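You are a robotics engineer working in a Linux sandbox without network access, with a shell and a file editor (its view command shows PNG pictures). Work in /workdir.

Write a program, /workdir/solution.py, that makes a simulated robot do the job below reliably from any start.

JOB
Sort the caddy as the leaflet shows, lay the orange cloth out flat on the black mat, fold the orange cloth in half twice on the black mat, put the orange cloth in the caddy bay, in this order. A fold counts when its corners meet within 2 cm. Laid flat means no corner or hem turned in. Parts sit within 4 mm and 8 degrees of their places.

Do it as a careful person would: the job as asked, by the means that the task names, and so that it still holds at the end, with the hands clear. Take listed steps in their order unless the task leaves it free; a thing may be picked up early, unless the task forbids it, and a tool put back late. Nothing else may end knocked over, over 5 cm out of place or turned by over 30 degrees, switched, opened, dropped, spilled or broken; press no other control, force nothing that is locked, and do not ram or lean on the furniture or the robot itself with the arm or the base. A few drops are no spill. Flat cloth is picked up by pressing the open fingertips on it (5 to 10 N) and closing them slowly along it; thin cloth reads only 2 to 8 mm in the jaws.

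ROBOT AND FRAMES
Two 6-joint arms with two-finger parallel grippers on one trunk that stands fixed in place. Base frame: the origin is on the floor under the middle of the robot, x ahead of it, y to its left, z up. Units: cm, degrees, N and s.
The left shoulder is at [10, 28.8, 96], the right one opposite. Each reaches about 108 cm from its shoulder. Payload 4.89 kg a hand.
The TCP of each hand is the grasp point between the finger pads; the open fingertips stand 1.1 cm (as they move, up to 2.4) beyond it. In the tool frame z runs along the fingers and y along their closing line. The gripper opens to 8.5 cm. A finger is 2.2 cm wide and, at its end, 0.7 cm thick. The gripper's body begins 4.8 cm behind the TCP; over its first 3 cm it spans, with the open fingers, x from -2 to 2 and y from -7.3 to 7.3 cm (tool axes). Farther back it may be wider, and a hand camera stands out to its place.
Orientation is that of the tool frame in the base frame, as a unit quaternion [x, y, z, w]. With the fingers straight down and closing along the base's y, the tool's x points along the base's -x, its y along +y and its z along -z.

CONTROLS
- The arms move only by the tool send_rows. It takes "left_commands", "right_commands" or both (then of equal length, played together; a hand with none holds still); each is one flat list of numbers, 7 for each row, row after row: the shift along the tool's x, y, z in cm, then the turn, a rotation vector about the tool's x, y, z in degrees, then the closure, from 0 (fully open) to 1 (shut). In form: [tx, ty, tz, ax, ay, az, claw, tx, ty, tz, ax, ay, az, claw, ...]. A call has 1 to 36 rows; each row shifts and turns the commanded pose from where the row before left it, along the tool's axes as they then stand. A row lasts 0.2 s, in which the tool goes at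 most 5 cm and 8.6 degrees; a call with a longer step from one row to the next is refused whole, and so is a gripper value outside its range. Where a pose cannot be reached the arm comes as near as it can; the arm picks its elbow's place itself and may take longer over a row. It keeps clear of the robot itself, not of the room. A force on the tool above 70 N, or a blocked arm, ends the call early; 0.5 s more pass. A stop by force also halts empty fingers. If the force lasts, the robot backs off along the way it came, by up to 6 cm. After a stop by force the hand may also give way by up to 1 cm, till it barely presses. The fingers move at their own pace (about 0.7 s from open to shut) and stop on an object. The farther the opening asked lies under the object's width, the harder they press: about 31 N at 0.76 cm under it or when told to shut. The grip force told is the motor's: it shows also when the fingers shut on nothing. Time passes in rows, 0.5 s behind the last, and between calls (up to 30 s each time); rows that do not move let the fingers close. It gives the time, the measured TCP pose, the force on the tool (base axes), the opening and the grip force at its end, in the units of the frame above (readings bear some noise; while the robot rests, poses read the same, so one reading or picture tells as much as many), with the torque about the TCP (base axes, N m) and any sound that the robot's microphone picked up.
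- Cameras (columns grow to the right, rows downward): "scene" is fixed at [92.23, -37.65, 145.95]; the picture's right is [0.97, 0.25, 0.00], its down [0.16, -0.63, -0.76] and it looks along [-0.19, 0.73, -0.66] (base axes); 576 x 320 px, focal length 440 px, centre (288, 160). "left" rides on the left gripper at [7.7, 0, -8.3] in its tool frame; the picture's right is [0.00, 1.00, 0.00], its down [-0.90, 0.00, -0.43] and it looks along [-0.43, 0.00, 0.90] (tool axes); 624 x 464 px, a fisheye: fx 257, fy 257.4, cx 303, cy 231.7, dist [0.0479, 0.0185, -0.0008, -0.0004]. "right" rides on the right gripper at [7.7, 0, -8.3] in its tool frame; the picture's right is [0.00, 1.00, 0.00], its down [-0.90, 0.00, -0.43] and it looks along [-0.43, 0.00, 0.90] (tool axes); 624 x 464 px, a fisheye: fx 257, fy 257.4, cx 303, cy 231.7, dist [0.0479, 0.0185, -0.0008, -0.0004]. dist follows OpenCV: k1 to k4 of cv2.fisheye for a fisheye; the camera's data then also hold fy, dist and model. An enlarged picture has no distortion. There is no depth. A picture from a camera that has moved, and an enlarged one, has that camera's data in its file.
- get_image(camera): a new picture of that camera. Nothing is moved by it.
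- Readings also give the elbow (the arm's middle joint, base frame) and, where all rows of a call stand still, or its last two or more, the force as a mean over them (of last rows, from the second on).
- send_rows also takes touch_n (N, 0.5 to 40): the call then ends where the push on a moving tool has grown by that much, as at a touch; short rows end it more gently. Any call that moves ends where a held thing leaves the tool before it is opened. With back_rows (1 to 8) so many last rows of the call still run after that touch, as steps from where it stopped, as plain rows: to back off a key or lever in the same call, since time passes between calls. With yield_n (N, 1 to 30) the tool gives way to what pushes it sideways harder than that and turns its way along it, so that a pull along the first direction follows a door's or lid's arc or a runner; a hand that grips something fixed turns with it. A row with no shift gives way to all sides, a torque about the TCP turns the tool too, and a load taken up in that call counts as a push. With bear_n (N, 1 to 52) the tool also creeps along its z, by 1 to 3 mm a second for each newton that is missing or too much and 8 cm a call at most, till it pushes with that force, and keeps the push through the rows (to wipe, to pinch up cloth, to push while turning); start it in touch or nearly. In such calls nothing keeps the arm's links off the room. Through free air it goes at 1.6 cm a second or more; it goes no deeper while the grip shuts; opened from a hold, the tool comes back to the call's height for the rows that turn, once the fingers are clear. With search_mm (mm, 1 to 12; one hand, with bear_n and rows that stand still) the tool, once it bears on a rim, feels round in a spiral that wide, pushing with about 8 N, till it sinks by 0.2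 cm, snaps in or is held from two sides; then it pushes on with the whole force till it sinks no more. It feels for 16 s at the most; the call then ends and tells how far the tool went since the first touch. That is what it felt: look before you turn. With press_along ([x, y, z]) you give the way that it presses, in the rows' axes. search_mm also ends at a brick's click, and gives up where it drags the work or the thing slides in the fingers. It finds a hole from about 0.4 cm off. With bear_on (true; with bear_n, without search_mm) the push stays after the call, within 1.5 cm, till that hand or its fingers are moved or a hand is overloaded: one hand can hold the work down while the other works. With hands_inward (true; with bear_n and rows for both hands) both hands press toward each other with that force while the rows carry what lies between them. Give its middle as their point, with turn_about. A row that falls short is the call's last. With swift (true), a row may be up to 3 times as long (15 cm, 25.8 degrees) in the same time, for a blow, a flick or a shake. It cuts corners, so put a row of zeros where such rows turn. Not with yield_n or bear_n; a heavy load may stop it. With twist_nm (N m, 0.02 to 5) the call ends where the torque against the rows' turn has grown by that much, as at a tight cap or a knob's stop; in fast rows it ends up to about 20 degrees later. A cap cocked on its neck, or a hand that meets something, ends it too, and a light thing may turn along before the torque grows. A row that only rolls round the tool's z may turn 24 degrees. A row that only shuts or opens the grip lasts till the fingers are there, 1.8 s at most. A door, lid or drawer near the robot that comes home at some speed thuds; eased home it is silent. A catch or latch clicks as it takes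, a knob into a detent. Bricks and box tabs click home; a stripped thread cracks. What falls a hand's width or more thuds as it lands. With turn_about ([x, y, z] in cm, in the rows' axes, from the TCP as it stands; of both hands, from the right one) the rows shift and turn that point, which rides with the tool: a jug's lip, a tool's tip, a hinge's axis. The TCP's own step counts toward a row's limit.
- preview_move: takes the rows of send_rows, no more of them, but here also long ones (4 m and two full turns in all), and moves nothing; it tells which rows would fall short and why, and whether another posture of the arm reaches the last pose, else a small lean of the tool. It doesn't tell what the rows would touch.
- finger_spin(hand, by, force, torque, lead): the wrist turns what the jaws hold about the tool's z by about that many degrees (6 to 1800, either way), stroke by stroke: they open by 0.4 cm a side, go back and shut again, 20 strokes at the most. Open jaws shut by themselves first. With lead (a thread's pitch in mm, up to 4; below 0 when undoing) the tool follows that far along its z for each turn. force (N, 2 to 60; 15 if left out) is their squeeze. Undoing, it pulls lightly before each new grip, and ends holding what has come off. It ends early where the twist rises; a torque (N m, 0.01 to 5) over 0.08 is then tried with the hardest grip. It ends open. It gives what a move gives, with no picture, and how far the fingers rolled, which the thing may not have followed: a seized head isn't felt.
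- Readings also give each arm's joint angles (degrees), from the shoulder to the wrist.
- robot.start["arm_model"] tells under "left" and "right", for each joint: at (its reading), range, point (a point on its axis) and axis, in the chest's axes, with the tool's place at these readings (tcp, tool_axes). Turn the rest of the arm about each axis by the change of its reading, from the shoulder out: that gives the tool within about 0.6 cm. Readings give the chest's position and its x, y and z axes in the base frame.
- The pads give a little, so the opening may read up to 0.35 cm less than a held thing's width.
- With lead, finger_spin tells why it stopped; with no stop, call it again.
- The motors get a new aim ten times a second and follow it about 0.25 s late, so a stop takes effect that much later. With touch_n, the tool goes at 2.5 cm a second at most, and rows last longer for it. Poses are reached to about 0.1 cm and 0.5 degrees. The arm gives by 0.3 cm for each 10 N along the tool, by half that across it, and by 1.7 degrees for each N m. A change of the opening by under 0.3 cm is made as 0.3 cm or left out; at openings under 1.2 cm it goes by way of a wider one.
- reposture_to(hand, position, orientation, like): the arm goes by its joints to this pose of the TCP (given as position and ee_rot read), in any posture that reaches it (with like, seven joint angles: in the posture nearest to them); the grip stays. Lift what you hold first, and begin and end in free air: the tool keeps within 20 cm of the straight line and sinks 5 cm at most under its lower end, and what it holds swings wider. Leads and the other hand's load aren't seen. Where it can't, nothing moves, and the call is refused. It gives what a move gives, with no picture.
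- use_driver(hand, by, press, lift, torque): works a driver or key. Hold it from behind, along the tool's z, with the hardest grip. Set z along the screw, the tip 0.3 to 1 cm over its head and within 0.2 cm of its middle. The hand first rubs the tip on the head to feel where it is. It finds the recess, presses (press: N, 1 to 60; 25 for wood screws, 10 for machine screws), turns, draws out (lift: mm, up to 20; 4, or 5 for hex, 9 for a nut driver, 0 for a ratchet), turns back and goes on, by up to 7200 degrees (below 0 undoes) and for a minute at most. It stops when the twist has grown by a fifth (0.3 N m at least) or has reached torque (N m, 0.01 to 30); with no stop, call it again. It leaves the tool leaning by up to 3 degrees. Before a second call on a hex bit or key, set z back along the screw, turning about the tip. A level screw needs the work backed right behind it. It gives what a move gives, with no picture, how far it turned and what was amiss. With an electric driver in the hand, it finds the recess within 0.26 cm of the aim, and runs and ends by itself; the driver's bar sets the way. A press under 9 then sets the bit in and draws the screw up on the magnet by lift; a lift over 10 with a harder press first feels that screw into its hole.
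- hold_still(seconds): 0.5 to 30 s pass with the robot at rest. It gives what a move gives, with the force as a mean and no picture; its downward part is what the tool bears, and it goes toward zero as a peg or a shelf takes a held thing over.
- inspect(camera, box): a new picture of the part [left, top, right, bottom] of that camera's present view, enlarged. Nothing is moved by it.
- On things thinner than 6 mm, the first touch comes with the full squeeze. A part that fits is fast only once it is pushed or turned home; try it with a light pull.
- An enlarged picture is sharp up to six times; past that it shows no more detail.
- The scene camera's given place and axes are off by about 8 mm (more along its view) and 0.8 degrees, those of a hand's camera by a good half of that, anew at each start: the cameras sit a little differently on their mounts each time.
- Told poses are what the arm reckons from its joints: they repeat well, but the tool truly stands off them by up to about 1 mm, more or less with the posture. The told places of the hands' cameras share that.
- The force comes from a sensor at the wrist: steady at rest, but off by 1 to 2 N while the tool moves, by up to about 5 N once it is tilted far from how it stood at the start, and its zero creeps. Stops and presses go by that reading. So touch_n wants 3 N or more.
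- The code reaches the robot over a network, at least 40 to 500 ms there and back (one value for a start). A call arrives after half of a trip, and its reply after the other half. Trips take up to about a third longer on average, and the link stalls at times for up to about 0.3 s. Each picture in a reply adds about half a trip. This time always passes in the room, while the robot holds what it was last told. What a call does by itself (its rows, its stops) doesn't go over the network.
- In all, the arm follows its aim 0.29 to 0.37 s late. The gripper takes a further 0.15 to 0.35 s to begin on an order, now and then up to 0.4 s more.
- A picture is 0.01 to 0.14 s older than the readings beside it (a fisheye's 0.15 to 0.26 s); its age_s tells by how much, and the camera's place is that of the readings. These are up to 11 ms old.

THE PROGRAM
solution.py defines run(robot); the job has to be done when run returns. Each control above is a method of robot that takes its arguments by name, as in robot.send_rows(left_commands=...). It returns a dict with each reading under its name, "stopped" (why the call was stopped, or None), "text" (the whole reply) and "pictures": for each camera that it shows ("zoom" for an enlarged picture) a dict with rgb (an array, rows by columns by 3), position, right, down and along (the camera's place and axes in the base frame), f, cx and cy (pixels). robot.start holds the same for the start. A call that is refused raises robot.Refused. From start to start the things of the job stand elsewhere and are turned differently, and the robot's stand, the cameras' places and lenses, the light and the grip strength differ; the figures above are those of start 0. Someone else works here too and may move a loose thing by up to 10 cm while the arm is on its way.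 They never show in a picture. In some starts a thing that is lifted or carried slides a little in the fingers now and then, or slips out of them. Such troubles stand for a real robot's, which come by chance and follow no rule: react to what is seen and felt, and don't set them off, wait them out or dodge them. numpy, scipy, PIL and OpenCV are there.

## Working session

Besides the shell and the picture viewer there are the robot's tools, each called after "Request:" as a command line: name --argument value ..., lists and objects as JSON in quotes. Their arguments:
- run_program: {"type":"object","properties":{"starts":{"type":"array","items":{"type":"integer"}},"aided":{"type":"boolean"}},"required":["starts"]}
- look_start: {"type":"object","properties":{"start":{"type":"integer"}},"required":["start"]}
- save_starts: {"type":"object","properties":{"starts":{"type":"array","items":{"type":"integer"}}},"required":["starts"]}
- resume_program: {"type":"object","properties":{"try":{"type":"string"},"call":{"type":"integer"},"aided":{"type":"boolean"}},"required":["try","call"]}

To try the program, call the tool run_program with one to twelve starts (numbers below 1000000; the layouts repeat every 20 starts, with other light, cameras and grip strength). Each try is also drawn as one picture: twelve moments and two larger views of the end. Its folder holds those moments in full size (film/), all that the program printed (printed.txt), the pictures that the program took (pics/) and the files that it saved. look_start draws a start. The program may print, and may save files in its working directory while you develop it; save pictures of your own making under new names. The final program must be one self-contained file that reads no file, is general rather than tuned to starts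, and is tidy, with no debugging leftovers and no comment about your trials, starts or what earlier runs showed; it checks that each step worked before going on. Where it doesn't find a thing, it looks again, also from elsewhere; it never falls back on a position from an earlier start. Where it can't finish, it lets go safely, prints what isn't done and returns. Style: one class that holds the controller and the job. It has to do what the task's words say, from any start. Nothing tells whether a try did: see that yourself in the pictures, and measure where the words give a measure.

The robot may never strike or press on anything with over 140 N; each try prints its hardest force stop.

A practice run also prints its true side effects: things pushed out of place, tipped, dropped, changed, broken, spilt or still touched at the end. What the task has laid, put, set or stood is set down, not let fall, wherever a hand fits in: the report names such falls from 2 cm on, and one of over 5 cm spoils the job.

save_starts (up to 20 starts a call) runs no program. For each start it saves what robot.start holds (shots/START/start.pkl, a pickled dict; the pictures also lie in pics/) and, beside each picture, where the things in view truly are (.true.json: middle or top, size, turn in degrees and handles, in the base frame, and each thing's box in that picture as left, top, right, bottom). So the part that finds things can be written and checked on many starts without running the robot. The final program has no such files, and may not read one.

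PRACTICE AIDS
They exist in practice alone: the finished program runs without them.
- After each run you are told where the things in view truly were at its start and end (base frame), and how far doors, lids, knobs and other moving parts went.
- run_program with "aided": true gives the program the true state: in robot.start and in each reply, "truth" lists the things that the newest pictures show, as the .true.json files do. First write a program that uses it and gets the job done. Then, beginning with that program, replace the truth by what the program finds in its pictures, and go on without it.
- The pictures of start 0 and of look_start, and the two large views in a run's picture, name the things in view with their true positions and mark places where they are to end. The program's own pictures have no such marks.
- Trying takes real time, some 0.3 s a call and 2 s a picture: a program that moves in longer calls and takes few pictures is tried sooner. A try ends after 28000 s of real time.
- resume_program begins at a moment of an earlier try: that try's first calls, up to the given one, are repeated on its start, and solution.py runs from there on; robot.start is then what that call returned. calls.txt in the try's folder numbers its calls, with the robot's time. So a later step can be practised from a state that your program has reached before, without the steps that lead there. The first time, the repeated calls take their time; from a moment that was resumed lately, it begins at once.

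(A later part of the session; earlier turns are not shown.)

```bash
cd /workdir && cat src/40_survey.py src/50_sort.py src/dbg.py
```

```text
    # ------------------------------------------------------------ survey

    def set_frame(self, middle, yaw):
        self.origin = self.origin + self.axes @ middle
        self.axes = self.axes @ spin(yaw)

    def spot_mat(self):
        """Sets a rough frame from whichever camera shows the mat; its size tells its height."""
        square = (np.mean(MAT_SIZE),) * 2
        for camera in ('scene', 'left', 'right'):
            view = self.to_view(self.robot.get_image(camera=camera)['pictures'][camera])
            middle, yaw, score = max(
                (match_outline(view, np.array([60, 0, height]), square, 70, 1, range(0, 90, 9), is_black, 0.05)
                 for height in range(58, 92, 4)), key=lambda fit: fit[2])
            if score > 0.5:
                ahead = heading(middle) - 90
                return self.set_frame(middle, ahead + wrap(yaw - ahead, 90))
        raise RuntimeError('the black mat was not found')

    def survey(self):
        """Finds the mat and the table's edge, and learns how the left camera sits and tints."""
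        self.park()
        self.spot_mat()
        view = self.look_down(0 * Z, 40, 27, yaw=-80)
        middle, yaw, score = max(
            (match_outline(view, height * Z, MAT_SIZE, 9, 3, (-8, -4, 0, 4, 8), floor=0.05)
             for height in range(-7, 8)), key=lambda fit: fit[2])
        if score < 0.4:
            raise RuntimeError('the black mat was not found')
        self.set_frame(middle, yaw)
        views = []
        for yaw in (-85, 0, 90, 180):
            self.travel(27 * Z, attitude(yaw), FULL_OPENING)
            self.grip(FULL_OPENING)
            views.append(self.look(0 * Z, 20))
        views.append(self.look_down(-8 * Y, 25, 28, yaw=90))
        views.append(self.look_down(8 * X, 40, 32))
        self.mount_error, middle, yaw = fit_mat(views)
        views = [remount(view, self.mount_error) for view in views]
        views = [view._replace(origin=(view.origin - middle) @ spin(yaw), axes=spin(-yaw) @ view.axes)
                 for view in views]
        self.set_frame(middle, yaw)
        tint = np.median([plan(view, 0 * Z, 12, 2)[0].mean((0, 1)) for view in views], axis=0)
        self.gains = tint.mean() / tint
        line = np.outer(np.linspace(-12, 12, 25), X) - (MAT_SIZE[1] / 2 + 6.5) * Y - 0.2 * Z
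        found, clear = trace_edge(views[-2], line, np.tile(Y, (25, 1)), 6)
        if clear.sum() < 10:
            raise RuntimeError("the table's edge was not found")
        self.table_edge = np.median(found[clear, 1])
        return views

    # ------------------------------------------------------------ caddy

    def find_bay(self):
        """Finds the caddy's bay and which way the block with the holes lies from it."""
        def is_lined(rgb, places):
            return ndimage.uniform_filter((rgb.max(2) < 75) & (rgb[..., 1] > rgb[..., 2]), 30, float) > 0.4

        beside = (MAT_SIZE[0] + BAY_SIZE[0]) / 2 * X
        for middle in ([] if self.bay is None else [self.bay]) + [beside, -beside, beside + 20 * Y]:
            view = self.look_down(middle, 42, 26)
            middle, yaw, score = match_outline(view, level(middle) + CADDY_TOP * Z, BAY_SIZE, 15, 3,
                                               range(0, 90, 4), is_lined, 0.08)
            if score > 0.4:
                break
        else:
            raise RuntimeError('the caddy was not found')
        view = self.look_down(middle, 40, 23)
        self.bay, yaw, _ = match_outline(view, middle, BAY_SIZE, 2, 8, yaw + np.arange(-3, 4), floor=0.05)

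        def woodiness(yaw):
            red, green, _ = cv2.split(plan(view, self.block_middle(yaw), BLOCK_LENGTH / 2, 4)[0] + 1.0)
            return np.mean((red > 1.28 * green) & (red < 1.7 * green))

        self.bay_yaw = wrap(max(yaw + np.arange(0, 360, 90), key=woodiness))
        return view

    def block_middle(self, yaw):
        return level(self.bay) + spin(yaw) @ X * (BAY_SIZE[0] + BLOCK_LENGTH) / 2 + CADDY_TOP * Z

    def find_hole(self, part):
        """The middle of the floor of the hole that fits a part."""
        size = np.add(part.size, HOLE_PLAY)
        block = self.block_middle(self.bay_yaw)

        def in_block(rgb, places):
            return outside(places, block, self.bay_yaw, (BLOCK_LENGTH - 2, BAY_SIZE[1] - 2)) < 0

        if part not in self.holes:
            view = self.look_down(block, 34, 11)
            for other in PARTS:
                self.holes[other] = match_outline(view, block, np.add(other.size, HOLE_PLAY), 11, 20,
                                                  self.bay_yaw + np.array([0, 90]), in_block)[:2]
        middle, yaw = self.holes[part]
        view = self.look_down(middle, 24, 4.5)
        middle, _, score = match_outline(view, level(middle) + CADDY_TOP * Z, size, 1.2, 30, [yaw], floor=0.03)
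        if score < 0.55:
            return None
        self.holes[part] = middle, yaw
        return middle - HOLE_DEPTH * Z, yaw

    # ------------------------------------------------------------ sorting

    def spot_part(self, view, part):
        """Roughly where a part's foot is, by its colour, or None."""
        if part.name == 'red pot':
            def is_lid(rgb, places):
                return ndimage.uniform_filter((np.ptp(rgb, axis=2) < 0.15 * rgb.max(2)) & (rgb.max(2) < 150), 25, float) > 0.8
            rim, _, score = match_outline(view, level(self.bay) + (BAY_FLOOR + part.rim) * Z, part.size, 22, 10, allowed=is_lid, floor=0.03)
            log('lid', score)
            return rim - part.rim * Z if score > 0.35 else None
        rgb, places = plan(view, level(self.bay) + (BAY_FLOOR + part.rim * 0.7) * Z, 22, 8)
        mask = has_colour(rgb, part) & (outside(places, self.bay, self.bay_yaw, BAY_SIZE) < 0.5)
        patch = largest_patch(ndimage.binary_opening(mask))
        if patch.sum() < 25:
            return None
        return level(places[patch].mean(0)) + BAY_FLOOR * Z

    def find_part(self, part, foot):
        """Where a part stands, seen from straight above a rough place: its foot and yaw, or None."""
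        def near_colour(rgb, places):
            return ndimage.distance_transform_edt(~has_colour(rgb, part)) < 25 * part.size[-1] / 2

        for _ in range(3):
            view = self.look_down(foot, 24, 5.5)
            rim, yaw, score = match_outline(view, foot + part.rim * Z, part.size, 2.5, 25,
                                            range(0, 180, 4) if len(part.size) > 1 else [0],
                                            None if part.name == 'red pot' else near_colour, 0.03)
            if score < 0.42:
                return None
            foot = rim - part.rim * Z
            if span(foot - view.origin) < 1.0:
                break
        return foot, yaw

    def clearance(self, points, part):
        """The least distance of points from the other parts."""
        return min(np.maximum(outside(points, foot, yaw, other.size), points[..., 2] - foot[2] - other.height).min()
                   for other, (foot, yaw) in self.places.items() if other != part)

    def plan_grip(self, part, start, goal):
        """The grip with the most room at both places: TCP from the foot, axes there and there, width."""
        turns = [0.0] if len(part.size) == 1 else wrap(goal[1] - start[1], 180) + np.array([0])
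        yaws = np.arange(0, 360, 15) if len(part.size) == 1 else start[1] + np.arange(0, 360, 90)
        options = []
        for yaw, pitch, turn in itertools.product(yaws, (-12, -20, -26, -33), turns):
            width = part.size[-1 if abs(wrap(yaw - start[1], 180)) < 45 else 0]
            axes = attitude(yaw, pitch)
            tip = max(HOLE_DEPTH + 0.45, part.rim - 2.4) * Z
            offset = tip - axes[:, 2] * finger_length(width) + 1.1 * abs(axes[2, 0]) * Z
            offset -= level(offset) * 0.25
            room = min(self.clearance(foot + (offset + hand_shape(width + gap) @ axes.T) @ spin(angle).T, part)
                       for foot, angle, gap in ((start[0], 0, 1.4), (goal[0], turn, 0.7)))
            merit = min(room, 0.7) - abs(wrap(yaw - 180)) / 400 - abs(pitch + 24) / 200
            options.append((merit, offset, axes, turn, width))
        for merit, offset, axes, turn, width in sorted(options, key=lambda option: -option[0]):
            if all(self.joints('left', foot + spin(angle) @ offset, spin(angle) @ axes) is not None
                   for foot, angle in ((start[0], 0), (goal[0], turn))):
                return offset, axes, turn, width
        raise RuntimeError('the %s is out of reach' % part.name)

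    def settle(self, position, axes):
        """Moves to a pose and trims off what the arm missed it by."""
        self.move((position, axes), step=1.5)
        for _ in range(2):
            if np.linalg.norm(self.pose()[0] - position) > 0.03:
                self.move((position, axes))

    def sort_part(self, part, foot):
        goal = self.find_hole(part)
        start = self.find_part(part, foot)
        log(part.name, 'hole', *(goal or ()), 'part', *(start or ()))
        if goal is None or start is None:
            return False
        self.places[part] = start
        offset, axes, turn, width = self.plan_grip(part, start, goal)
        log('grip', offset, heading(-axes[:, 0]), np.degrees(np.arcsin(axes[2, 0])), turn, width)
        position = start[0] + offset
        self.travel(position + (part.height - offset[2] + 2.8) * Z, axes, width + 1.4)
        if not self.move((position, axes), step=0.5, touch_n=5):
            return False
        self.settle(position, axes)
        self.grip(width - 0.8)
        self.grip(width - 0.8)
        log('held', self.pose()[0] - position, self.opening(), self.state['left_grip_force'], self.state['left_contact_force'])
        if abs(self.opening() - width + 0.15) > 0.35:
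            self.grip(width + 1.4)
            return False
        offset = self.pose()[0] - start[0]
        offset -= axes[:, 1] * (offset @ axes[:, 1])
        load = np.vstack([offset + hand_shape(width) @ axes.T, outline(part.size, 16)[0] @ spin(start[1]).T])
        for height in np.arange(CADDY_TOP + 0.7, 11, 0.5):
            way = np.linspace(level(start[0]), level(goal[0]), 25) + height * Z
            if self.clearance(way[:, None] + load, part) > 0.5:
                break
        end, turned = goal[0] + spin(turn) @ offset, spin(turn) @ axes
        ok = self.move((way[0] + offset, axes), (end + (height - goal[0][2]) * Z, turned), step=2)
        log('carried', height, ok, self.opening(), self.state['left_contact_force'])
        self.settle(end + (HOLE_DEPTH + 0.5) * Z, turned)
        self.look(goal[0] + 2 * Z, 5)
        log('over', self.pose()[0] - end)
        self.move((end - 0.5 * Z, turned), step=0.25, touch_n=5)
        log('down', self.pose()[0] - end, self.state['left_contact_force'])
        if self.pose()[0][2] - end[2] > 0.5:
            self.grip(*[width - 0.8] * 5, bear_n=10, search_mm=3, press_along=(-turned[2]).tolist())
            log('search', self.pose()[0] - end, self.state['left_contact_force'], self.state['text'][:300])
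        self.grip(width + 0.7)
        self.shift((part.height - offset[2] + 3) * Z, step=1.5)
        self.places[part] = goal
        seen = self.find_part(part, goal[0])
        log('seen', None if seen is None else seen[0] - goal[0])
        return True

    def sort_caddy(self):
        view = self.find_bay()
        log('bay', self.bay, self.bay_yaw)
        for part in PARTS:
            foot = self.spot_part(view, part)
            log(part.name, foot)
            if foot is not None:
                self.places[part] = foot, self.bay_yaw
        for part in PARTS:
            self.sort_part(part, self.places[part][0])
            truth(self)


import pickle as _pk, time as _tm, traceback as _tb
_LOG = open('log.txt', 'w')
def log(*a):
    _LOG.write(' '.join(str(np.round(x, 2).tolist()) if isinstance(x, (np.ndarray, np.floating, float)) else str(x) for x in a) + '\n'); _LOG.flush()


class _Spy:
    def __init__(s, r):
        s._r = r; s.start = r.start; s.n = 0; s.calls = 0; s.truth = None; s.job = None
    def __getattr__(s, name):
        f = getattr(s._r, name)
        def call(**k):
            r = f(**k); s.calls += 1
            if name in ('inspect', 'get_image'):
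                s.truth = r.get('truth'); s.n += 1
                p = r['pictures']['zoom' if name == 'inspect' else k['camera']]
                j = s.job
                _pk.dump(dict(pic=p, truth=s.truth, cam=k['camera'], frame=(j.origin, j.axes), err=j.mount_error,
                              state={a: b for a, b in j.state.items() if a not in ('pictures', 'arm_model')}), open('p%03d.pkl' % s.n, 'wb'))
                log('  #%d pic p%03d' % (s.calls, s.n), k['camera'])
            elif r.get('stopped') and 'touch' not in r['stopped'][:60]:
                log('  #%d STOP' % s.calls, r['stopped'][:150])
            return r
        return call


def truth(j, names=None):
    T = j.robot.truth
    for t in (T.get('things', []) if isinstance(T, dict) else T or []):
        if 'tilt' in t and (names is None or t['name'].split()[0] in names):
            log('     true', t['name'].split()[0], j.local(t['centre']), t['yaw'], t['tilt'])
        if t['name'] == 'orange cloth' and names and 'cloth' in names:
            log('     true cloth', j.local(t['own_corners']).round(1), t['lies_open'], round(t['top_z'] - 74.2, 1))
```

```bash
cd /workdir && cat dev/base.py dev/p1lib.py
```

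```text
import numpy as np, cv2, pickle, time
from scipy.spatial.transform import Rotation as Rot
U = np.array([1, -1, 0]) / 2 ** .5; V = np.array([1, 1, 0]) / 2 ** .5; Z = np.array([0, 0, 1.])
def uv(u, v, z): return u * U + v * V + z * Z
def touv(p): p = np.array(p); return np.stack([p @ U, p @ V, p[..., 2]], -1).round(1).tolist()
def tipz(w): return 1.1 + np.sqrt(5.75 ** 2 - (3.7 - (8.53 - w) / 2) ** 2) - 4.4
def cl(w): return float(np.clip(1 - w / 8.53, 0, 1))
def orient(yaw, tilt=0.0, roll=0.0):
    return Rot.from_euler('z', yaw, degrees=True).as_matrix() @ Rot.from_euler('y', -tilt, degrees=True).as_matrix() @ Rot.from_euler('x', roll, degrees=True).as_matrix() @ np.diag([-1., 1, -1])
def tcp(tip, R, w=0):
    """TCP that puts the lowest edge of the fingertips at the height of tip, their middle over it."""
    return np.array(tip) - R[:, 2] * tipz(w) + Z * (1.1 * abs(R[2, 0]) + (w / 2 + .7) * abs(R[2, 1]))

LOG = open('log.txt', 'w')
def print(*a):
    LOG.write(' '.join(map(str, a)) + '\n'); LOG.flush()
class Dev:
    def __init__(s, robot):
        s.r = robot; s.last = robot.start; s.n = 0; s.t0 = time.time()
        s.claw = {h: (1. if s.last[h + '_opening'] < 1.2 else cl(s.last[h + '_opening'])) for h in ('left', 'right')}
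        s.scene = (robot.start.get('pictures') or {}).get('scene') or robot.get_image(camera='scene')['pictures']['scene']
    def pose(s, h):
        return np.array(s.last[h + '_position'], float), Rot.from_quat(s.last[h + '_ee_rot']).as_matrix()
    def go(s, step=4.0, turn=7.5, left=None, right=None, quiet=False, **k):
        ways = {h: w for h, w in (('left', left), ('right', right)) if w}
        st = {h: s.pose(h) for h in ways}; rows = {h: [] for h in ways}
        for i in range(max(map(len, ways.values()))):
            seg = {}; n = 1
            for h, way in ways.items():
                p, R = st[h]; w = way[i] if i < len(way) else (None, None)
                q = p if w[0] is None else np.array(w[0], float); Q = R if w[1] is None else w[1]
                if len(w) > 2: s.claw[h] = w[2]
                rv = Rot.from_matrix(R.T @ Q).as_rotvec(degrees=True)
                n = max(n, int(np.ceil(max(np.linalg.norm(q - p) / step, np.linalg.norm(rv) / turn))))
                seg[h] = q - p, rv; st[h] = q, Q; seg[h] += (R,)
            for h, (d, rv, R) in seg.items():
                dR = Rot.from_rotvec(rv / n, degrees=True).as_matrix()
                for _ in range(n):
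                    rows[h].append([*(R.T @ d / n), *(rv / n), s.claw[h]]); R = R @ dR
        s.send(rows, **k)
        if not quiet: s.show(ways, st)
        return s.last
    def show(s, hands, st=None):
        r = s.last
        for h in hands:
            e = '' if st is None else 'err %.2f' % np.linalg.norm(st[h][0] - r[h + '_position'])
            print(h[0], 't', r['time_s'], touv(r[h + '_position']), e, 'F', r[h + '_contact_force'], 'o', r[h + '_opening'], r[h + '_grip_force'], [int(a) for a in r[h + '_joint angles']])
    def send(s, rows, **k):
        N = len(next(iter(rows.values())))
        for i in range(0, N, 36):
            s.last = s.r.send_rows(**{h + '_commands': [float(v) for r in x[i:i + 36] for v in r] for h, x in rows.items()}, **k)
            if s.last['stopped']:
                print('STOP', s.last['stopped'][:90]); break
        return s.last
    def pic(s, cam, box=None, name=None):
        r = s.r.get_image(camera=cam) if box is None else s.r.inspect(camera=cam, box=box)
        p = r['pictures'][cam if box is None else 'zoom']
        name = name or 'e%02d' % s.n; s.n += 1
        pickle.dump((p, r.get('truth'), {k: v for k, v in s.last.items() if k != 'pictures'}), open(name + '.pkl', 'wb'))
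        cv2.imwrite(name + '.png', np.ascontiguousarray(p['rgb'][:, :, ::-1]))
        s.truth = r.get('truth')
        return p
    def cloth(s):
        T = s.truth
        for t in (T.get('things', []) if isinstance(T, dict) else T or []):
            if t['name'] == 'orange cloth':
                c = np.array(t['own_corners'])
                print('  e%02d cloth' % (s.n - 1), touv(c), 'open', t['lies_open'], 'top', t['top_z'], {k: v for k, v in t.items() if k not in ('name','centre','corners','own_corners','lies_open','top_z','box')} or '', 'wall', int(time.time() - s.t0))
                return c
    def zoom(s, X=uv(15, 78, 77), half=100):
        p = s.scene
        q = np.array(X) - p['position']; x = p['cx'] + p['f'] * (q @ p['right']) / (q @ p['along']); y = p['cy'] + p['f'] * (q @ p['down']) / (q @ p['along'])
        box = [max(0, x - half), max(0, y - half / 1.8), min(576, x + half), min(320, y + half / 1.8)]
        s.pic('scene', [int(b) for b in box]); return s.cloth()
    def top(s):
        s.go(left=[(uv(15, 78, 100) + [6, 0, 0], orient(0), 0)], quiet=True)
        s.pic('left', [150, 0, 470, 290]); return s.cloth()
    def pinch(s, h, tip, R, w=4.0, force=7, high=6):
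        P = tcp(tip, R, w)
        s.go(**{h: [(P + high * Z, R, cl(w)), (P + 1.2 * Z, R)]}, quiet=True)
        s.go(**{h: [(P - Z, R)]}, touch_n=4, step=0.25)
        down = (R.T @ -Z).tolist()
        s.send({h: [[0, 0, 0, 0, 0, 0, x] for x in np.r_[[cl(w)] * 3, np.linspace(cl(w), 1, 10), 1, 1]]}, bear_n=force, press_along=down); s.claw[h] = 1.
        s.show([h])
        if s.last['stopped']: s.send({h: [[0, 0, 0, 0, 0, 0, 1]]}); s.show([h])
    def up(s, h, dz, **k):
        s.go(**{h: [(s.pose(h)[0] + dz * Z, None)]}, **k)
    def release(s, h, w=4.0, n=5):
        s.send({h: [[0, 0, 0, 0, 0, 0, x] for x in np.r_[np.linspace(1, cl(w), n), cl(w)]]}); s.claw[h] = cl(w)

    def hem(s, h, edge, inward, R, gather=2.5, out=0.5, force=7, high=5):
        w = gather + out; sg = np.sign(R[:, 1] @ inward)
        P = tcp(edge + inward * (gather - w / 2), R, w)
        s.go(**{h: [(P + high * Z, R, cl(w)), (P + 1.0 * Z, R)]}, quiet=True)
        s.go(**{h: [(P - Z, R)]}, touch_n=4, step=0.25, quiet=True)
        down = (R.T @ -Z).tolist(); n = 6
        rows = [[0, 0, 0, 0, 0, 0, cl(w)]] * 2 + [[0, sg * w / 2 / n, 0, 0, 0, 0, x] for x in np.linspace(cl(w), 1, n + 1)[1:]] + [[0, 0, 0, 0, 0, 0, 1]]
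        s.send({h: rows}, bear_n=force, press_along=down); s.claw[h] = 1.
        s.show([h])
        if s.last['stopped']: s.send({h: [[0, 0, 0, 0, 0, 0, 1]]}); s.show([h])
    def pinch2(s, grips, w=4.5, force=7, high=5):
        P = {h: tcp(t, R, w) for h, (t, R) in grips.items()}
        s.go(**{h: [(P[h] + high * Z, R, cl(w)), (P[h] + 1.2 * Z, R)] for h, (t, R) in grips.items()}, quiet=True)
        for h, (t, R) in grips.items():
            s.go(**{h: [(P[h] - Z, R)]}, touch_n=3, step=0.25, quiet=True)
        s.send({h: [[0, 0, 0, 0, 0, 0, cl(w)]] * 4 for h in grips}, bear_n=force)
        ws = list(np.linspace(w, 1.6, int(round((w - 1.6) / .7)) + 1)[1:]) + [0, 0]
        s.send({h: [[0, 0, 0, 0, 0, 0, cl(x)] for x in ws] for h in grips}, bear_n=force)
        for h in grips: s.claw[h] = 1.
        s.show(grips)
        if s.last['stopped']: s.send({h: [[0, 0, 0, 0, 0, 0, 1]] for h in grips}); s.show(grips)
    def open(s, hands, w):
        s.send({h: [[0, 0, 0, 0, 0, 0, cl(w)]] for h in hands})
        for h in hands: s.claw[h] = cl(w)
def unit(a): a = np.array(a, float); a[2] = 0; return a / np.linalg.norm(a)
def head(a): return np.degrees(np.arctan2(a[1], a[0]))
EDGE = 58.6
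def side(pitch, skew=0):
    """Tool heading along +v, pitched down, closing in the upright plane."""
    R = orient(-45 + skew, 0, 90 - pitch)
    assert R[:, 2] @ V * (90 - pitch) >= -1e-6
    return R
def shove(d, p, n, T, n2, w=8.5, force=5):
    """press on p with the open fingers (heading n), take it to T (heading n2)"""
    R = orient(head(n)); Q = tcp([p[0], p[1], 74.6], R, w)
    d.go(left=[(Q + 6 * Z, R, cl(w)), (Q + 1.8 * Z, R)], quiet=True)
    d.go(left=[(Q - Z, R)], touch_n=3, step=.25, quiet=True)
    d.send({'left': [[0, 0, 0, 0, 0, 0, cl(w)]] * 3}, bear_n=force)
    d.go(left=[([T[0], T[1], d.pose('left')[0][2]], orient(head(n2)))], turn=4, step=1.5, bear_n=force)
    d.up('left', 8, quiet=True)
def edge_grip(d, u, pitch=18, w=5.0, z=74.2, pics=True):
    R = side(pitch); y = R[:, 1] * np.sign(R[2, 1]); z_ = R[:, 2]
    at = lambda tip, w: tip + y * w / 2 - z_ * tipz(w)
    low = uv(u, EDGE - .25, 70.8)
    d.go(left=[(uv(u, EDGE - 8, 86), R, cl(w)), (at(low - 5 * V, w), R), (at(low, w), R)], quiet=True)
    if pics: d.zoom(uv(u, 60, 75), 45)
    tip = uv(u, EDGE - .55, z)
    d.go(left=[(at(tip, w), R)], step=1)
    if pics: d.zoom(uv(u, 60, 75), 45)
    d.go(left=[(at(tip, x), R, cl(x)) for x in (4, 3, 2, 0)], step=4, quiet=True)
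    d.send({'left': [[0, 0, 0, 0, 0, 0, 1]]}); d.show(['left'])
    if pics: d.zoom(uv(u, 60, 75), 45)
    return tip
def tips(tip, pitch, skew=0):
    R = side(pitch, skew); return tip - R[:, 2] * tipz(0), R
def cam_R(p):
    u, _, vt = np.linalg.svd(np.array([p['right'], p['down'], p['along']], float).T); return u @ vt
def proj(p, X):
    q = (np.asarray(X, float) - p['position']) @ cam_R(p); f = np.array([p['f'], p.get('fy', p['f'])]); o = np.array([p['cx'], p['cy']])
    if p.get('model') != 'fisheye': return q[..., :2] / q[..., 2:] * f + o
    r = np.hypot(q[..., 0], q[..., 1]) + 1e-12; t = np.arctan2(r, q[..., 2]); k = p['dist']; t2 = t * t
    return q[..., :2] * (t * (1 + t2 * (k[0] + t2 * (k[1] + t2 * (k[2] + t2 * k[3])))) / r)[..., None] * f + o
def over(d, name, c=(15, 78)):
    R = orient(-45)
    d.go(left=[(uv(c[0] + 3.5, c[1], 104), R, 0)], quiet=True)
    d.send({'left': [[0] * 7]})
    d.pic('left', [125, 0, 480, 275], name=name); c = d.cloth(); print(name)
    return c
def pinch_at(c, i, inset=3.2):
    """point inside corner i, and the outward direction"""
    o = unit(c[i] - c.mean(0)); p = c[i] - inset * o; p[2] = 74.4
    return p, o
def near(a, ref, period=180): return ref + (a - ref + period / 2) % period - period / 2
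RB = uv(34, -25.5, 0); LB = uv(-25.5, 34, 0)
def tilt_for(base, p, yaw):
    r = np.linalg.norm((p - base)[:2]); return float(np.clip((r - 86) * 2.3, 0, 30))
def park(d): d.go(right=[(d.pose('right')[0] * [1, 1, 0] + max(88, d.pose('right')[0][2]) * Z, None), (uv(30, 42, 98), orient(45, 10))], quiet=True)
def is_flat(c):
    s = [np.linalg.norm(c[k] - c[k - 1]) for k in range(4)] + [np.linalg.norm(c[k] - c[k - 2]) / 2 ** .5 for k in range(2)]
    print('sides', np.round(s, 1)); return min(s) > 25.8

def jaw(f, pitch, sgn, skew=0):
    """sgn +1: left end of the hem. The camera is on the outer side."""
    out = sgn * np.cross(Z, f); p, k = np.radians([pitch, skew])
    z0 = np.cos(p) * f - np.sin(p) * Z
    z = np.cos(k) * z0 - np.sin(k) * out; x = np.cos(k) * out + np.sin(k) * z0
    return np.array([x, np.cross(z, x), z]).T
def edge_grips(d, spots, w=5.0):
    Rs = {h: jaw(V, 18, s, k) for h, (u, s, k) in spots.items()}
    def at(h, out, z, x):
        R = Rs[h]; y = R[:, 1] * np.sign(R[2, 1]); u, s, k = spots[h]
        return (uv(u, EDGE - out - 1.1 * np.sin(np.radians(k)), z) + y * x / 2 - R[:, 2] * tipz(x), R, cl(x))
    d.go(**{h: [(uv(spots[h][0], EDGE - 9, 88), Rs[h], cl(w)), at(h, 5, 70.8, w), at(h, .25, 70.8, w)] for h in spots})
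    d.go(**{h: [at(h, .55, 74.2, w)] for h in spots}, step=1, quiet=True)
    d.go(**{h: [at(h, .55, 74.2, x) for x in (4, 3, 2, 0)] for h in spots}, quiet=True)
    d.send({h: [[0, 0, 0, 0, 0, 0, 1]] for h in spots}); d.show(spots)
def press(d, p, yaw, w=8.5, force=5):
    R = orient(yaw); Q = tcp([p[0], p[1], 74.4], R, w)
    d.go(left=[(Q + 7 * Z, R, cl(w)), (Q + 1.8 * Z, R)], quiet=True)
    d.go(left=[(Q - Z, R)], touch_n=3, step=.3, quiet=True)
    d.send({'left': [[0, 0, 0, 0, 0, 0, cl(w)]] * 2}, bear_n=force)
def slide(d, way, force=5):
    z = d.pose('left')[0][2]
    d.go(left=[([p[0], p[1], z], orient(y)) for p, y in way], turn=6, step=1.5, bear_n=force)
    d.up('left', 8, quiet=True)

def pinch(d, grips, w=4.5, force=7, high=5):
    P = {h: tcp(t, R, w) for h, (t, R) in grips.items()}
    d.go(**{h: [(P[h] + high * Z, R, cl(w)), (P[h] + 1.2 * Z, R)] for h, (t, R) in grips.items()}, quiet=True)
    for h, (t, R) in grips.items():
        d.go(**{h: [(P[h] - Z, R)]}, touch_n=3, step=0.25, quiet=True)
    d.send({h: [[0, 0, 0, 0, 0, 0, cl(w)]] * 4 for h in grips}, bear_n=force)
    ws = list(np.linspace(w, 1.6, int(round((w - 1.6) / .7)) + 1)[1:]) + [0, 0]
    d.send({h: [[0, 0, 0, 0, 0, 0, cl(x)] for x in ws] for h in grips}, bear_n=force)
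    for h in grips: d.claw[h] = 1.
    d.send({h: [[0, 0, 0, 0, 0, 0, 1]] * 2 for h in grips}); d.show(grips)
def hang_lay(d, cr, cl_, P):
    a = unit(cl_ - cr); n = np.cross(Z, a); w = 4.4
    if P:
        pr, pl = cr + 3.4 * a + 1.5 * n, cl_ - 3.4 * a + 1.5 * n
        RR = RL = orient(head(-n)); sep = np.linalg.norm((pl - pr)[:2]) - w + .6
        hi = lambda t: orient(-45, 0, t); RL2 = orient(-45); vr = 61.2 + 3.4 + w / 2 - .3; ue = 29 - 1.5
    else:
        pr, pl = cr + 2.1 * a + 2.85 * n, cl_ - 1.5 * a + 2.85 * n
        RR, RL = orient(head(a), 10), orient(head(a)); sep = np.linalg.norm((pl - pr)[:2]) - .2
        hi = lambda t: orient(45, t); RL2 = orient(45); vr = 61.8 + 2.1; ue = 29 - 2.85 - w / 2
    pr[2] = pl[2] = 74.4
    d.go(left=[(pl + 12 * Z, RL, cl(w))], right=[(pr + 16 * Z - 10 * V, RR, cl(w))], quiet=True)
    pinch(d, {'right': (pr, RR), 'left': (pl, RL)}, w)
    def play(*way, **k):
        d.go(left=[(uv(u, vr + sep, z) - RL2[:, 2] * tipz(0), RL2) for u, z, t in way], right=[(uv(u, vr, z) - hi(t)[:, 2] * tipz(0), hi(t)) for u, z, t in way], **k)
    play((ue - 2, 80, 10), (15, 97, 22), (ue - 25.5, 103, 30), step=2.5)
    d.zoom(uv(5, 76, 90), 110)
    play((ue - 25.5, 99.5, 28), (ue - 22, 97.5, 27), (ue - 17, 94, 23), (ue - 12, 89, 18), (ue - 5, 81, 14), (ue - 1.5, 77, 10), (ue - 1.5, 75.2, 10 if not P else 7), step=2)
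    for h in ('right', 'left'): d.go(**{h: [(d.pose(h)[0] - 1.5 * Z, None)]}, touch_n=3, step=.25, quiet=True)
    d.send({h: [[0, 0, 0, 0, 0, 0, 1]] * 3 for h in ('left', 'right')}, bear_n=4)
    d.zoom(half=100)
    S = {h: d.pose(h) for h in ('left', 'right')}; out = {'left': V, 'right': -V} if P else {'left': U, 'right': U}
    d.go(**{h: [(p + out[h] * x / 2 + U * 1.5 * x / w - Z * (tipz(0) - tipz(x)), R, cl(x)) for x in np.linspace(1.4, w, 6)] + [(p + out[h] * w / 2 + 2.0 * U - Z * (tipz(0) - tipz(w)), R)] * 3 for h, (p, R) in S.items()}, bear_n=4)
    d.go(**{h: [(d.pose(h)[0] + 9 * Z, None)] for h in S}, quiet=True)
    park(d)
def hang_fold(d, c, sg):
    o = np.argsort(c @ V); n_, f_ = sorted(o[:2], key=lambda x: c[x] @ U), sorted(o[2:], key=lambda x: c[x] @ U)
    mn, mf = c[n_].mean(0), c[f_].mean(0); e = unit(mf - mn)
    en, ef = unit(c[n_[1]] - c[n_[0]]), unit(c[f_[1]] - c[f_[0]])
    pr, pl = mn + 1.9 * e, mf - 1.5 * e; pr[2] = pl[2] = 74.4
    RR = orient(head(en) + 90, 16); RL = orient(head(ef) + 90, 0)
    d.go(left=[(pl + 14 * Z, RL, cl(4.5))], right=[(pr + 14 * Z - 8 * V, RR, cl(4.5))], quiet=True)
    pinch(d, {'right': (pr, RR), 'left': (pl, RL)}, 4.5)
    x = np.cross(e, Z)
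    def both(*w, step=1.5):
        d.go(left=[(tcp(pl + sg * u * x + z * Z, RL), RL) for u, z in w], right=[(tcp(pr + sg * u * x + z * Z, RR), RR) for u, z in w], step=step)
    both((0, 13), (-8, 14), (-7, 11), (-2, 8), (5, 2.5), (10, 0.4))
    d.open(['left', 'right'], 3)
    d.go(step=1.5, left=[(d.pose('left')[0] + 8 * Z, None)], right=[(d.pose('right')[0] + 8 * Z, None)], quiet=True)
    park(d)
    c = over(d, 'd_fold')
    print('MISMATCH', touv(c[n_[0]] - c[n_[1]]), touv(c[f_[0]] - c[f_[1]]))
```

```bash
cd /workdir && tail -n 90 runs/019_start1/solution.py; cat dev/off.py dev/pm.py /tmp/t7.py /tmp/run1.py; cat dev/last.sh
```

```text
        s.show([h])
        if s.last['stopped']: s.send({h: [[0, 0, 0, 0, 0, 0, 1]]}); s.show([h])
    def pinch2(s, grips, w=4.5, force=7, high=5):
        P = {h: tcp(t, R, w) for h, (t, R) in grips.items()}
        s.go(**{h: [(P[h] + high * Z, R, cl(w)), (P[h] + 1.2 * Z, R)] for h, (t, R) in grips.items()}, quiet=True)
        for h, (t, R) in grips.items():
            s.go(**{h: [(P[h] - Z, R)]}, touch_n=3, step=0.25, quiet=True)
        s.send({h: [[0, 0, 0, 0, 0, 0, cl(w)]] * 4 for h in grips}, bear_n=force)
        ws = list(np.linspace(w, 1.6, int(round((w - 1.6) / .7)) + 1)[1:]) + [0, 0]
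        s.send({h: [[0, 0, 0, 0, 0, 0, cl(x)] for x in ws] for h in grips}, bear_n=force)
        for h in grips: s.claw[h] = 1.
        s.show(grips)
        if s.last['stopped']: s.send({h: [[0, 0, 0, 0, 0, 0, 1]] for h in grips}); s.show(grips)
    def open(s, hands, w):
        s.send({h: [[0, 0, 0, 0, 0, 0, cl(w)]] for h in hands})
        for h in hands: s.claw[h] = cl(w)
def unit(a): a = np.array(a, float); a[2] = 0; return a / np.linalg.norm(a)
def head(a): return np.degrees(np.arctan2(a[1], a[0]))
EDGE = 58.6
def side(pitch, skew=0):
    """Tool heading along +v, pitched down, closing in the upright plane."""
    R = orient(-45 + skew, 0, 90 - pitch)
    assert R[:, 2] @ V * (90 - pitch) >= -1e-6
    return R
def shove(d, p, n, T, n2, w=8.5, force=5):
    """press on p with the open fingers (heading n), take it to T (heading n2)"""
    R = orient(head(n)); Q = tcp([p[0], p[1], 74.6], R, w)
    d.go(left=[(Q + 6 * Z, R, cl(w)), (Q + 1.8 * Z, R)], quiet=True)
    d.go(left=[(Q - Z, R)], touch_n=3, step=.25, quiet=True)
    d.send({'left': [[0, 0, 0, 0, 0, 0, cl(w)]] * 3}, bear_n=force)
    d.go(left=[([T[0], T[1], d.pose('left')[0][2]], orient(head(n2)))], turn=4, step=1.5, bear_n=force)
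    d.up('left', 8, quiet=True)
def edge_grip(d, u, pitch=18, w=5.0, z=74.2, pics=True):
    R = side(pitch); y = R[:, 1] * np.sign(R[2, 1]); z_ = R[:, 2]
    at = lambda tip, w: tip + y * w / 2 - z_ * tipz(w)
    low = uv(u, EDGE - .25, 70.8)
    d.go(left=[(uv(u, EDGE - 8, 86), R, cl(w)), (at(low - 5 * V, w), R), (at(low, w), R)], quiet=True)
    if pics: d.zoom(uv(u, 60, 75), 45)
    tip = uv(u, EDGE - .55, z)
    d.go(left=[(at(tip, w), R)], step=1)
    if pics: d.zoom(uv(u, 60, 75), 45)
    d.go(left=[(at(tip, x), R, cl(x)) for x in (4, 3, 2, 0)], step=4, quiet=True)
    d.send({'left': [[0, 0, 0, 0, 0, 0, 1]]}); d.show(['left'])
    if pics: d.zoom(uv(u, 60, 75), 45)
    return tip
def tips(tip, pitch, skew=0):
    R = side(pitch, skew); return tip - R[:, 2] * tipz(0), R
def run(robot):
    d = Dev(robot)
    c=d.zoom(half=80)
    e=unit(c[0]+c[3]-c[1]-c[2]); n=np.cross(e,Z)
    near=(c[1]+c[2])/2
    p=near+6.6*n+12*e
    d.go(right=[(uv(35,35,100),None)],quiet=True)
    shove(d,p,n,uv(18,EDGE-2.4+12,0),U)
    d.go(left=[(uv(12,60,100),None)],quiet=True)
    c=d.zoom(half=90)
    off=5.5
    u=(c[1]+c[2])@U/2+off; far=(c[0]+c[3])/2
    tip=edge_grip(d,u)
    depth=2.4-0.55; uf=far@U+off; vf=far@V-depth; v0=tip@V
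    way=[]
    for f,h,pt in ((.08,4,35),(.25,8,60),(.5,9.5,85)):
        way.append(tips(uv(u+(uf-u)*f,v0+(vf-v0)*f,74.3+h),pt))
    d.go(left=way,step=1.5)
    d.zoom(half=90)
    way=[]
    for f,h,pt in ((.75,7,110),(.92,3.8,125),(1,1.6,135)):
        way.append(tips(uv(u+(uf-u)*f,v0+(vf-v0)*f,74.3+h),pt))
    d.go(left=way,step=1.5)
    d.zoom(half=80)
    R=d.pose('left')[1]
    d.go(left=[(d.pose('left')[0]+.3*Z,R,cl(2))]); d.open(['left'],2)
    d.go(left=[(d.pose('left')[0]-5*R[:,2]+V,R),(d.pose('left')[0]-5*R[:,2]+8*Z,R)],step=1.5)
    c=d.zoom(half=80)
    d.top()
    m=c.mean(0); p=m+6.6*U-6.6*V
    shove(d,p,U,uv(18,EDGE-2.6+6.6,0),U)
    tip=edge_grip(d,18)
    way=[tips(uv(18,v,z),pt) for v,z,pt in ((58.5,78,30),(62,84,55),(68,90,80),(72,91,90))]
    d.go(left=way,step=1.5)
    d.zoom(uv(18,72,82),80)
    way=[tips(uv(18,v,z),pt) for v,z,pt in ((88,91,90),(87,87,90),(84,83,85),(80,79,75),(77,76.3,65))]
    d.go(left=way,step=1.5)
    d.zoom(half=80)
    R=d.pose('left')[1]
    d.go(left=[(d.pose('left')[0]+.3*Z,R,cl(3))]); d.open(['left'],3)
    d.go(left=[(d.pose('left')[0]-5*R[:,2],R),(d.pose('left')[0]-5*R[:,2]+8*Z,R)],step=1.5)
    c=d.zoom(half=80)
    d.top()
import pickle,time,glob,os,sys
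W='/workdir/'
src=''.join(open(f).read() for f in sorted(glob.glob(W+'src/[0-9]*.py')))
exec(compile(src,'src','exec'))
TRUE=(np.array([66.5,44.6,74.2]),spin(-45))
def mk(p,frame=TRUE,err=np.zeros(6)):
    j=Job.__new__(Job); j.origin,j.axes=frame; return j.to_view(p,err)
def ld(f,frame=None,err=None):
    d=pickle.load(open(f,'rb'))
    if isinstance(d,tuple): return mk(d[0],frame or TRUE,np.zeros(6) if err is None else err)
    return mk(d['pic'],frame or d['frame'],(d['err'] if err is None else err)*(d['cam']=='left'))
def sheet(ims,cols,out=W+'v/m.png'):
    H=max(a.shape[0] for a in ims); Wd=max(a.shape[1] for a in ims)
    ims=[np.pad(a,((0,H-a.shape[0]),(0,Wd-a.shape[1]),(0,0))) for a in ims]
    while len(ims)%cols: ims.append(ims[0]*0)
    cv2.imwrite(out,np.vstack([np.hstack(ims[i:i+cols]) for i in range(0,len(ims),cols)])[:,:,::-1])
np.set_printoptions(precision=2,suppress=True,linewidth=200)
def draw(v,centre,c,s=7,R=24,txt='',T=None):
    rgb=plan(v,centre,R,s)[0][::-1].copy()
    P=lambda p:(int(round((p[0]-centre[0]+R)*s)),int(round((R-p[1]+centre[1])*s)))
    if c is not None:
        cv2.polylines(rgb,[np.array([P(p) for p in c.edge])],True,(0,255,255),1)
        for h in find_hems(c): cv2.line(rgb,P(h[1].place),P(h[2].place),(255,255,255),1); cv2.putText(rgb,'%.1f'%h[0],P((h[1].place+h[2].place)/2*.8+c.middle*.2-2*X),0,.45,(0,0,0))
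        for k in c.corners:
            cv2.circle(rgb,P(k.place),3,(0,0,255),-1); cv2.putText(rgb,'%.1f'%k.flaw,P(k.place-k.inward*1.5-1.5*X),0,.4,(255,255,0))
        txt+=' A%.2f'%(c.area/CLOTH_SIDE**2)
    for t in (T.get('things',[]) if isinstance(T,dict) else T or []):
        if t['name']=='orange cloth':
            txt+=' T%.2f'%t['lies_open']
            for q in t['own_corners']: cv2.circle(rgb,P((np.array(q)-TRUE[0])@TRUE[1]),5,(0,255,0),1)
    cv2.putText(rgb,txt,(3,13),0,.42,(255,255,255),2);cv2.putText(rgb,txt,(3,13),0,.42,(0,0,0)); return rgb
# montage of pickled pictures: pm.py cols width files...
import sys,pickle,cv2,numpy as np,os
cols=int(sys.argv[1]); W=int(sys.argv[2]); ims=[]
for f in sys.argv[3:]:
    im=pickle.load(open(f,'rb'))['pic']['rgb'][:,:,::-1]; h=int(im.shape[0]*W/im.shape[1]); im=cv2.resize(im,(W,h),interpolation=cv2.INTER_AREA)
    cv2.putText(im,f.split('/')[-2].split('start')[-1]+' '+os.path.basename(f)[:-4],(3,14),0,0.5,(0,255,255),1); ims.append(im)
rows=[]
for i in range(0,len(ims),cols):
    r=ims[i:i+cols]; H=max(a.shape[0] for a in r)
    rows.append(np.hstack([np.pad(a,((0,H-a.shape[0]),(0,0),(0,0))) for a in r]+[np.zeros((H,W,3),np.uint8)]*(cols-len(r))))
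cv2.imwrite('/workdir/v/m.png',np.vstack(rows))
exec(open('/workdir/dev/off.py').read())
ims=[]
for f in sys.argv[2:]:
    v=ld(f); T=pickle.load(open(f,'rb'))[1]
    h=ld(os.path.dirname(f)+'/a_heap.pkl'); tint=plan(h,np.array([8,0,0.]),6,2)[0].mean((0,1)); v=v._replace(rgb=np.clip(v.rgb*tint.mean()/tint,0,255).astype(np.uint8))
    ce=np.array([22,12,.15]) if 'heap' in f else .15*Z
    ims.append(draw(v,ce,read_cloth(v,ce),6,txt=f.split('start')[1][:-4],T=T))
sheet(ims,int(sys.argv[1]))


def run(robot):
    spy = _Spy(robot); j = Job(spy); spy.job = j
    try:
        j.survey(); log('frame', j.origin, heading(j.axes[:, 0]), 'edge', j.table_edge, j.mount_error, j.gains, 't', j.state['time_s'])
        j.sort_caddy()
    except Exception:
        log(_tb.format_exc())
# prints the folders of the newest run
n=$(ls -d /workdir/runs/* | sort | tail -1 | sed 's/_start.*//'); ls -d ${n}_* | sort -V
```

View /workdir/start0/pics/000_scene.png

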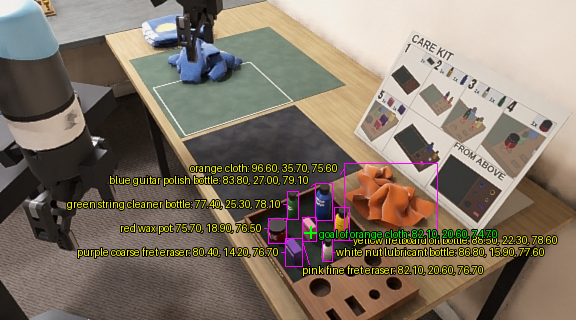

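```bash
cd /workdir && tail -n 45 runs/022_start0/solution.py; cat runs/022_start0/log.txt | cut -c1-220 | grep -v "^[lr] t" ; ls runs/022_start0
```

```text
    for h in ('right', 'left'): d.go(**{h: [(d.pose(h)[0] - 1.5 * Z, None)]}, touch_n=3, step=.25, quiet=True)
    d.send({h: [[0, 0, 0, 0, 0, 0, 1]] * 3 for h in ('left', 'right')}, bear_n=4)
    d.zoom(half=100)
    S = {h: d.pose(h) for h in ('left', 'right')}; out = {'left': V, 'right': -V} if P else {'left': U, 'right': U}
    d.go(**{h: [(p + out[h] * x / 2 + U * 1.5 * x / w - Z * (tipz(0) - tipz(x)), R, cl(x)) for x in np.linspace(1.4, w, 6)] + [(p + out[h] * w / 2 + 2.0 * U - Z * (tipz(0) - tipz(w)), R)] * 3 for h, (p, R) in S.items()}, bear_n=4)
    d.go(**{h: [(d.pose(h)[0] + 9 * Z, None)] for h in S}, quiet=True)
    park(d)
def hang_fold(d, c, sg):
    o = np.argsort(c @ V); n_, f_ = sorted(o[:2], key=lambda x: c[x] @ U), sorted(o[2:], key=lambda x: c[x] @ U)
    mn, mf = c[n_].mean(0), c[f_].mean(0); e = unit(mf - mn)
    en, ef = unit(c[n_[1]] - c[n_[0]]), unit(c[f_[1]] - c[f_[0]])
    pr, pl = mn + 1.9 * e, mf - 1.5 * e; pr[2] = pl[2] = 74.4
    RR = orient(head(en) + 90, 16); RL = orient(head(ef) + 90, 0)
    d.go(left=[(pl + 14 * Z, RL, cl(4.5))], right=[(pr + 14 * Z - 8 * V, RR, cl(4.5))], quiet=True)
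    pinch(d, {'right': (pr, RR), 'left': (pl, RL)}, 4.5)
    x = np.cross(e, Z)
    def both(*w, step=1.5):
        d.go(left=[(tcp(pl + sg * u * x + z * Z, RL), RL) for u, z in w], right=[(tcp(pr + sg * u * x + z * Z, RR), RR) for u, z in w], step=step)
    both((0, 13), (-8, 14), (-7, 11), (-2, 8), (5, 2.5), (10, 0.4))
    d.open(['left', 'right'], 3)
    d.go(step=1.5, left=[(d.pose('left')[0] + 8 * Z, None)], right=[(d.pose('right')[0] + 8 * Z, None)], quiet=True)
    park(d)
    c = over(d, 'd_fold')
    print('MISMATCH', touv(c[n_[0]] - c[n_[1]]), touv(c[f_[0]] - c[f_[1]]))
def run(robot):
    d = Dev(robot)
    var = int(abs(robot.start['left_position'][0]) * 100); P = var % 2
    d.go(left=[(d.pose('left')[0] * [1, 1, 0] + 104 * Z, None)], right=[(uv(30, 42, 98), orient(45, 10))], quiet=True)
    c = over(d, 'a_heap', (33, 86))
    A = int(np.argmin(c @ (U + V))); print('mode', P)
    p, R = c[A] + 2.6 * U + 2.6 * V, orient(0); p[2] = 74.3
    pinch(d, {'left': (p, R)}, 4.5, high=8)
    d.go(left=[(tcp(uv(u, v, z), R), orient(a)) for u, v, z, a in ((36, 89, 76, 0), (20, 90, 76, 0), (10, 85, 76, 15), (6, 76, 76, 35), (8, 65.5, 75, 55))], step=2)
    d.open(['left'], 3.5); d.up('left', 8, quiet=True)
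    c = over(d, 'b_drag')
    i, j = sorted(np.argsort(c @ V)[2:], key=lambda x: c[x] @ U)
    m = (c[i] + c[j]) / 2; e = unit(c[j] - c[i]); n = np.cross(e, Z)
    y0 = near(head(n), 45); press(d, m + 5 * n, y0)
    y1 = y0 + near(head(-U) - head(n), -90, 360); p0 = m + 5 * n; p1 = uv(24, 74.2, 0)
    slide(d, [(p0 + (p1 - p0) * t + 2 * np.sin(np.pi * t) * (U + V), y0 + (y1 - y0 - 5) * t) for t in np.linspace(0, 1, 5)[1:]])
    c = over(d, 'b_shove')
    for k in range(3):
        hang_lay(d, c[j], c[i], P)
        c = over(d, 'c_lay%d' % k); ok = is_flat(c)
    if ok: hang_fold(d, c, 1)
  e00 cloth [[35.9, 100.7, 74.1], [36.8, 86.3, 74.1], [51.4, 88.9, 74.1], [50.7, 102.2, 74.2]] open 0.32 top 80.0  wall 7
a_heap
mode 1
STOP stopped in row 8 (left hand): the force on the tool changed by as much as was asked; the c
  e01 cloth [[-1.9, 88.5, 74.4], [5.8, 61.9, 74.3], [23.3, 73.3, 74.3], [25.8, 88.5, 74.4]] open 0.74 top 78.7  wall 82
b_drag
STOP stopped in row 9 (left hand): the force on the tool changed by as much as was asked; the c
  e02 cloth [[28.6, 88.3, 74.4], [1.8, 81.1, 74.3], [20.1, 63.9, 74.3], [31.1, 61.5, 74.4]] open 0.76 top 78.9  wall 109
b_shove
STOP stopped in row 8 (right hand): the force on the tool changed by as much as was asked; the 
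STOP stopped in row 7 (left hand): the force on the tool changed by as much as was asked; the c
  e03 cloth [[3.7, 82.7, 99.9], [1.9, 88.5, 82.4], [-0.3, 62.9, 79.5], [3.5, 67.5, 100.4]] open 0.21 top 104.0  wall 168
STOP stopped in row 3 (right hand): the force on the tool changed by as much as was asked; the 
STOP stopped in row 3 (left hand): the force on the tool changed by as much as was asked; the c
  e04 cloth [[28.1, 81.2, 74.3], [9.1, 87.7, 74.3], [3.4, 61.7, 74.3], [27.2, 67.5, 74.3]] open 0.75 top 77.8  wall 203
  e05 cloth [[29.8, 85.8, 74.5], [8.8, 88.0, 74.3], [3.4, 61.7, 74.3], [27.2, 67.7, 74.3]] open 0.85 top 76.9  wall 221
c_lay0
sides [18.3 21.1 26.8 24.6 25.3 19.4]
STOP stopped in row 32 (left hand): the force on the tool changed by as much as was asked; the 
  e06 cloth [[29.8, 84.6, 74.7], [8.7, 88.0, 74.3], [3.3, 61.7, 74.3], [27.2, 67.6, 74.3]] open 0.82 top 77.1  wall 258
STOP stopped in row 3 (right hand): the force on the tool changed by as much as was asked (hand
STOP stopped in row 1 (left hand): the force on the tool changed by as much as was asked (hand 
  e07 cloth [[29.8, 84.6, 74.7], [8.7, 88.0, 74.3], [3.3, 61.7, 74.3], [27.1, 67.7, 74.3]] open 0.83 top 76.9  wall 282
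  e08 cloth [[32.6, 85.6, 75.2], [6.9, 88.3, 74.3], [3.0, 60.7, 74.3], [27.7, 65.3, 74.3]] open 0.95 top 76.3  wall 300
c_lay1
sides [20.9 25.9 27.8 25.1 27.3 21.9]
  e09 cloth [[4.2, 76.9, 103.2], [4.7, 80.0, 83.2], [-2.0, 68.0, 74.1], [0.1, 80.0, 82.1]] open 0.15 top 103.9  wall 357
STOP stopped in row 2 (right hand): the force on the tool changed by as much as was asked (hand
STOP stopped in row 3 (left hand): the force on the tool changed by as much as was asked; the c
  e10 cloth [[28.5, 77.1, 75.5], [12.9, 82.7, 74.3], [-1.6, 67.3, 74.3], [7.6, 80.7, 74.3]] open 0.4 top 78.8  wall 398
  e11 cloth [[31.0, 79.2, 75.0], [13.9, 83.4, 74.3], [0.4, 66.3, 74.3], [8.8, 80.9, 74.3]] open 0.44 top 78.3  wall 421
c_lay2
sides [22.3 17.6 21.9 16.9 23.5  4. ]
a_heap.pkl
a_heap.png
b_drag.pkl
b_drag.png
b_shove.pkl
b_shove.png
c_lay0.pkl
c_lay0.png
c_lay1.pkl
c_lay1.png
c_lay2.pkl
c_lay2.png
calls.txt
e03.pkl
e03.png
e04.pkl
e04.png
e06.pkl
e06.png
e07.pkl
e07.png
e09.pkl
e09.png
e10.pkl
e10.png
film
film.png
log.txt
pics
printed.txt
solution.py
```

```bash
cd /workdir && python3 /tmp/t7.py 5 runs/022_start{0,3,4}/{a_heap,b_drag,b_shove,c_lay0,d_fold}.pkl 2>&1 | tail -3
```

```text
    v=ld(f); T=pickle.load(open(f,'rb'))[1]
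  File "<string>", line 9, in ld
FileNotFoundError: [Errno 2] No such file or directory: 'runs/022_start0/d_fold.pkl'
```

```bash
cd /workdir && grep -H "^mode\|^sides\|MISM" runs/022_*/log.txt | cut -c1-140; python3 /tmp/t7.py 5 runs/022_start{3,4,6,9}/{a_heap,b_drag,b_shove,c_lay0,c_lay1}.pkl 2>&1 | tail -3
```

```text
runs/022_start0/log.txt:mode 1
runs/022_start0/log.txt:sides [18.3 21.1 26.8 24.6 25.3 19.4]
runs/022_start0/log.txt:sides [20.9 25.9 27.8 25.1 27.3 21.9]
runs/022_start0/log.txt:sides [22.3 17.6 21.9 16.9 23.5  4. ]
runs/022_start10/log.txt:mode 0
runs/022_start10/log.txt:sides [26.8 26.9 27.7 24.6 27.5 25.5]
runs/022_start10/log.txt:sides [26.7 27.5 27.8 20.6 26.8 24.2]
runs/022_start10/log.txt:sides [27.  27.5 27.9 23.2 27.8 24.9]
runs/022_start12/log.txt:mode 0
runs/022_start12/log.txt:sides [24.5 27.1 27.9 27.2 27.5 25.8]
runs/022_start12/log.txt:sides [25.9 25.3 28.1 26.8 26.9 26.1]
runs/022_start12/log.txt:sides [23.9 27.2 28.1 26.1 27.7 24.8]
runs/022_start13/log.txt:mode 1
runs/022_start13/log.txt:sides [20.1 20.1 13.8  7.7 17.5  4.5]
runs/022_start13/log.txt:sides [19.3 19.3 14.5  7.8 16.5  4.8]
runs/022_start13/log.txt:sides [21.4 21.  14.5  7.8 18.2  4.8]
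runs/022_start3/log.txt:mode 1
runs/022_start3/log.txt:sides [19.9 21.4 26.7 22.9 21.6 23.5]
runs/022_start3/log.txt:sides [11.1 21.8 17.7 16.3  4.2 23.2]
runs/022_start3/log.txt:sides [11.1 21.8 17.7 16.3  4.2 23.2]
runs/022_start4/log.txt:mode 1
runs/022_start4/log.txt:sides [24.5 20.8 25.8 27.9 26.4 22.6]
runs/022_start4/log.txt:sides [20.6 19.5 21.9 12.4 23.2  8.9]
runs/022_start4/log.txt:sides [10.1 17.7 11.2 18.2 19.3  7.8]
runs/022_start6/log.txt:mode 0
runs/022_start6/log.txt:sides [26.6 25.2 28.  27.5 27.2 26.4]
runs/022_start6/log.txt:sides [24.7 25.3 28.1 24.5 26.9 24.2]
runs/022_start6/log.txt:sides [25.2 26.9 28.  26.7 27.9 25.4]
runs/022_start9/log.txt:mode 0
runs/022_start9/log.txt:sides [26.3 27.7 27.8 27.5 27.9 26.8]
runs/022_start9/log.txt:sides [25.5 27.9 27.9 26.4 28.2 25.5]
runs/022_start9/log.txt:sides [24.2 21.1 27.8 24.2 25.5 23.1]
```

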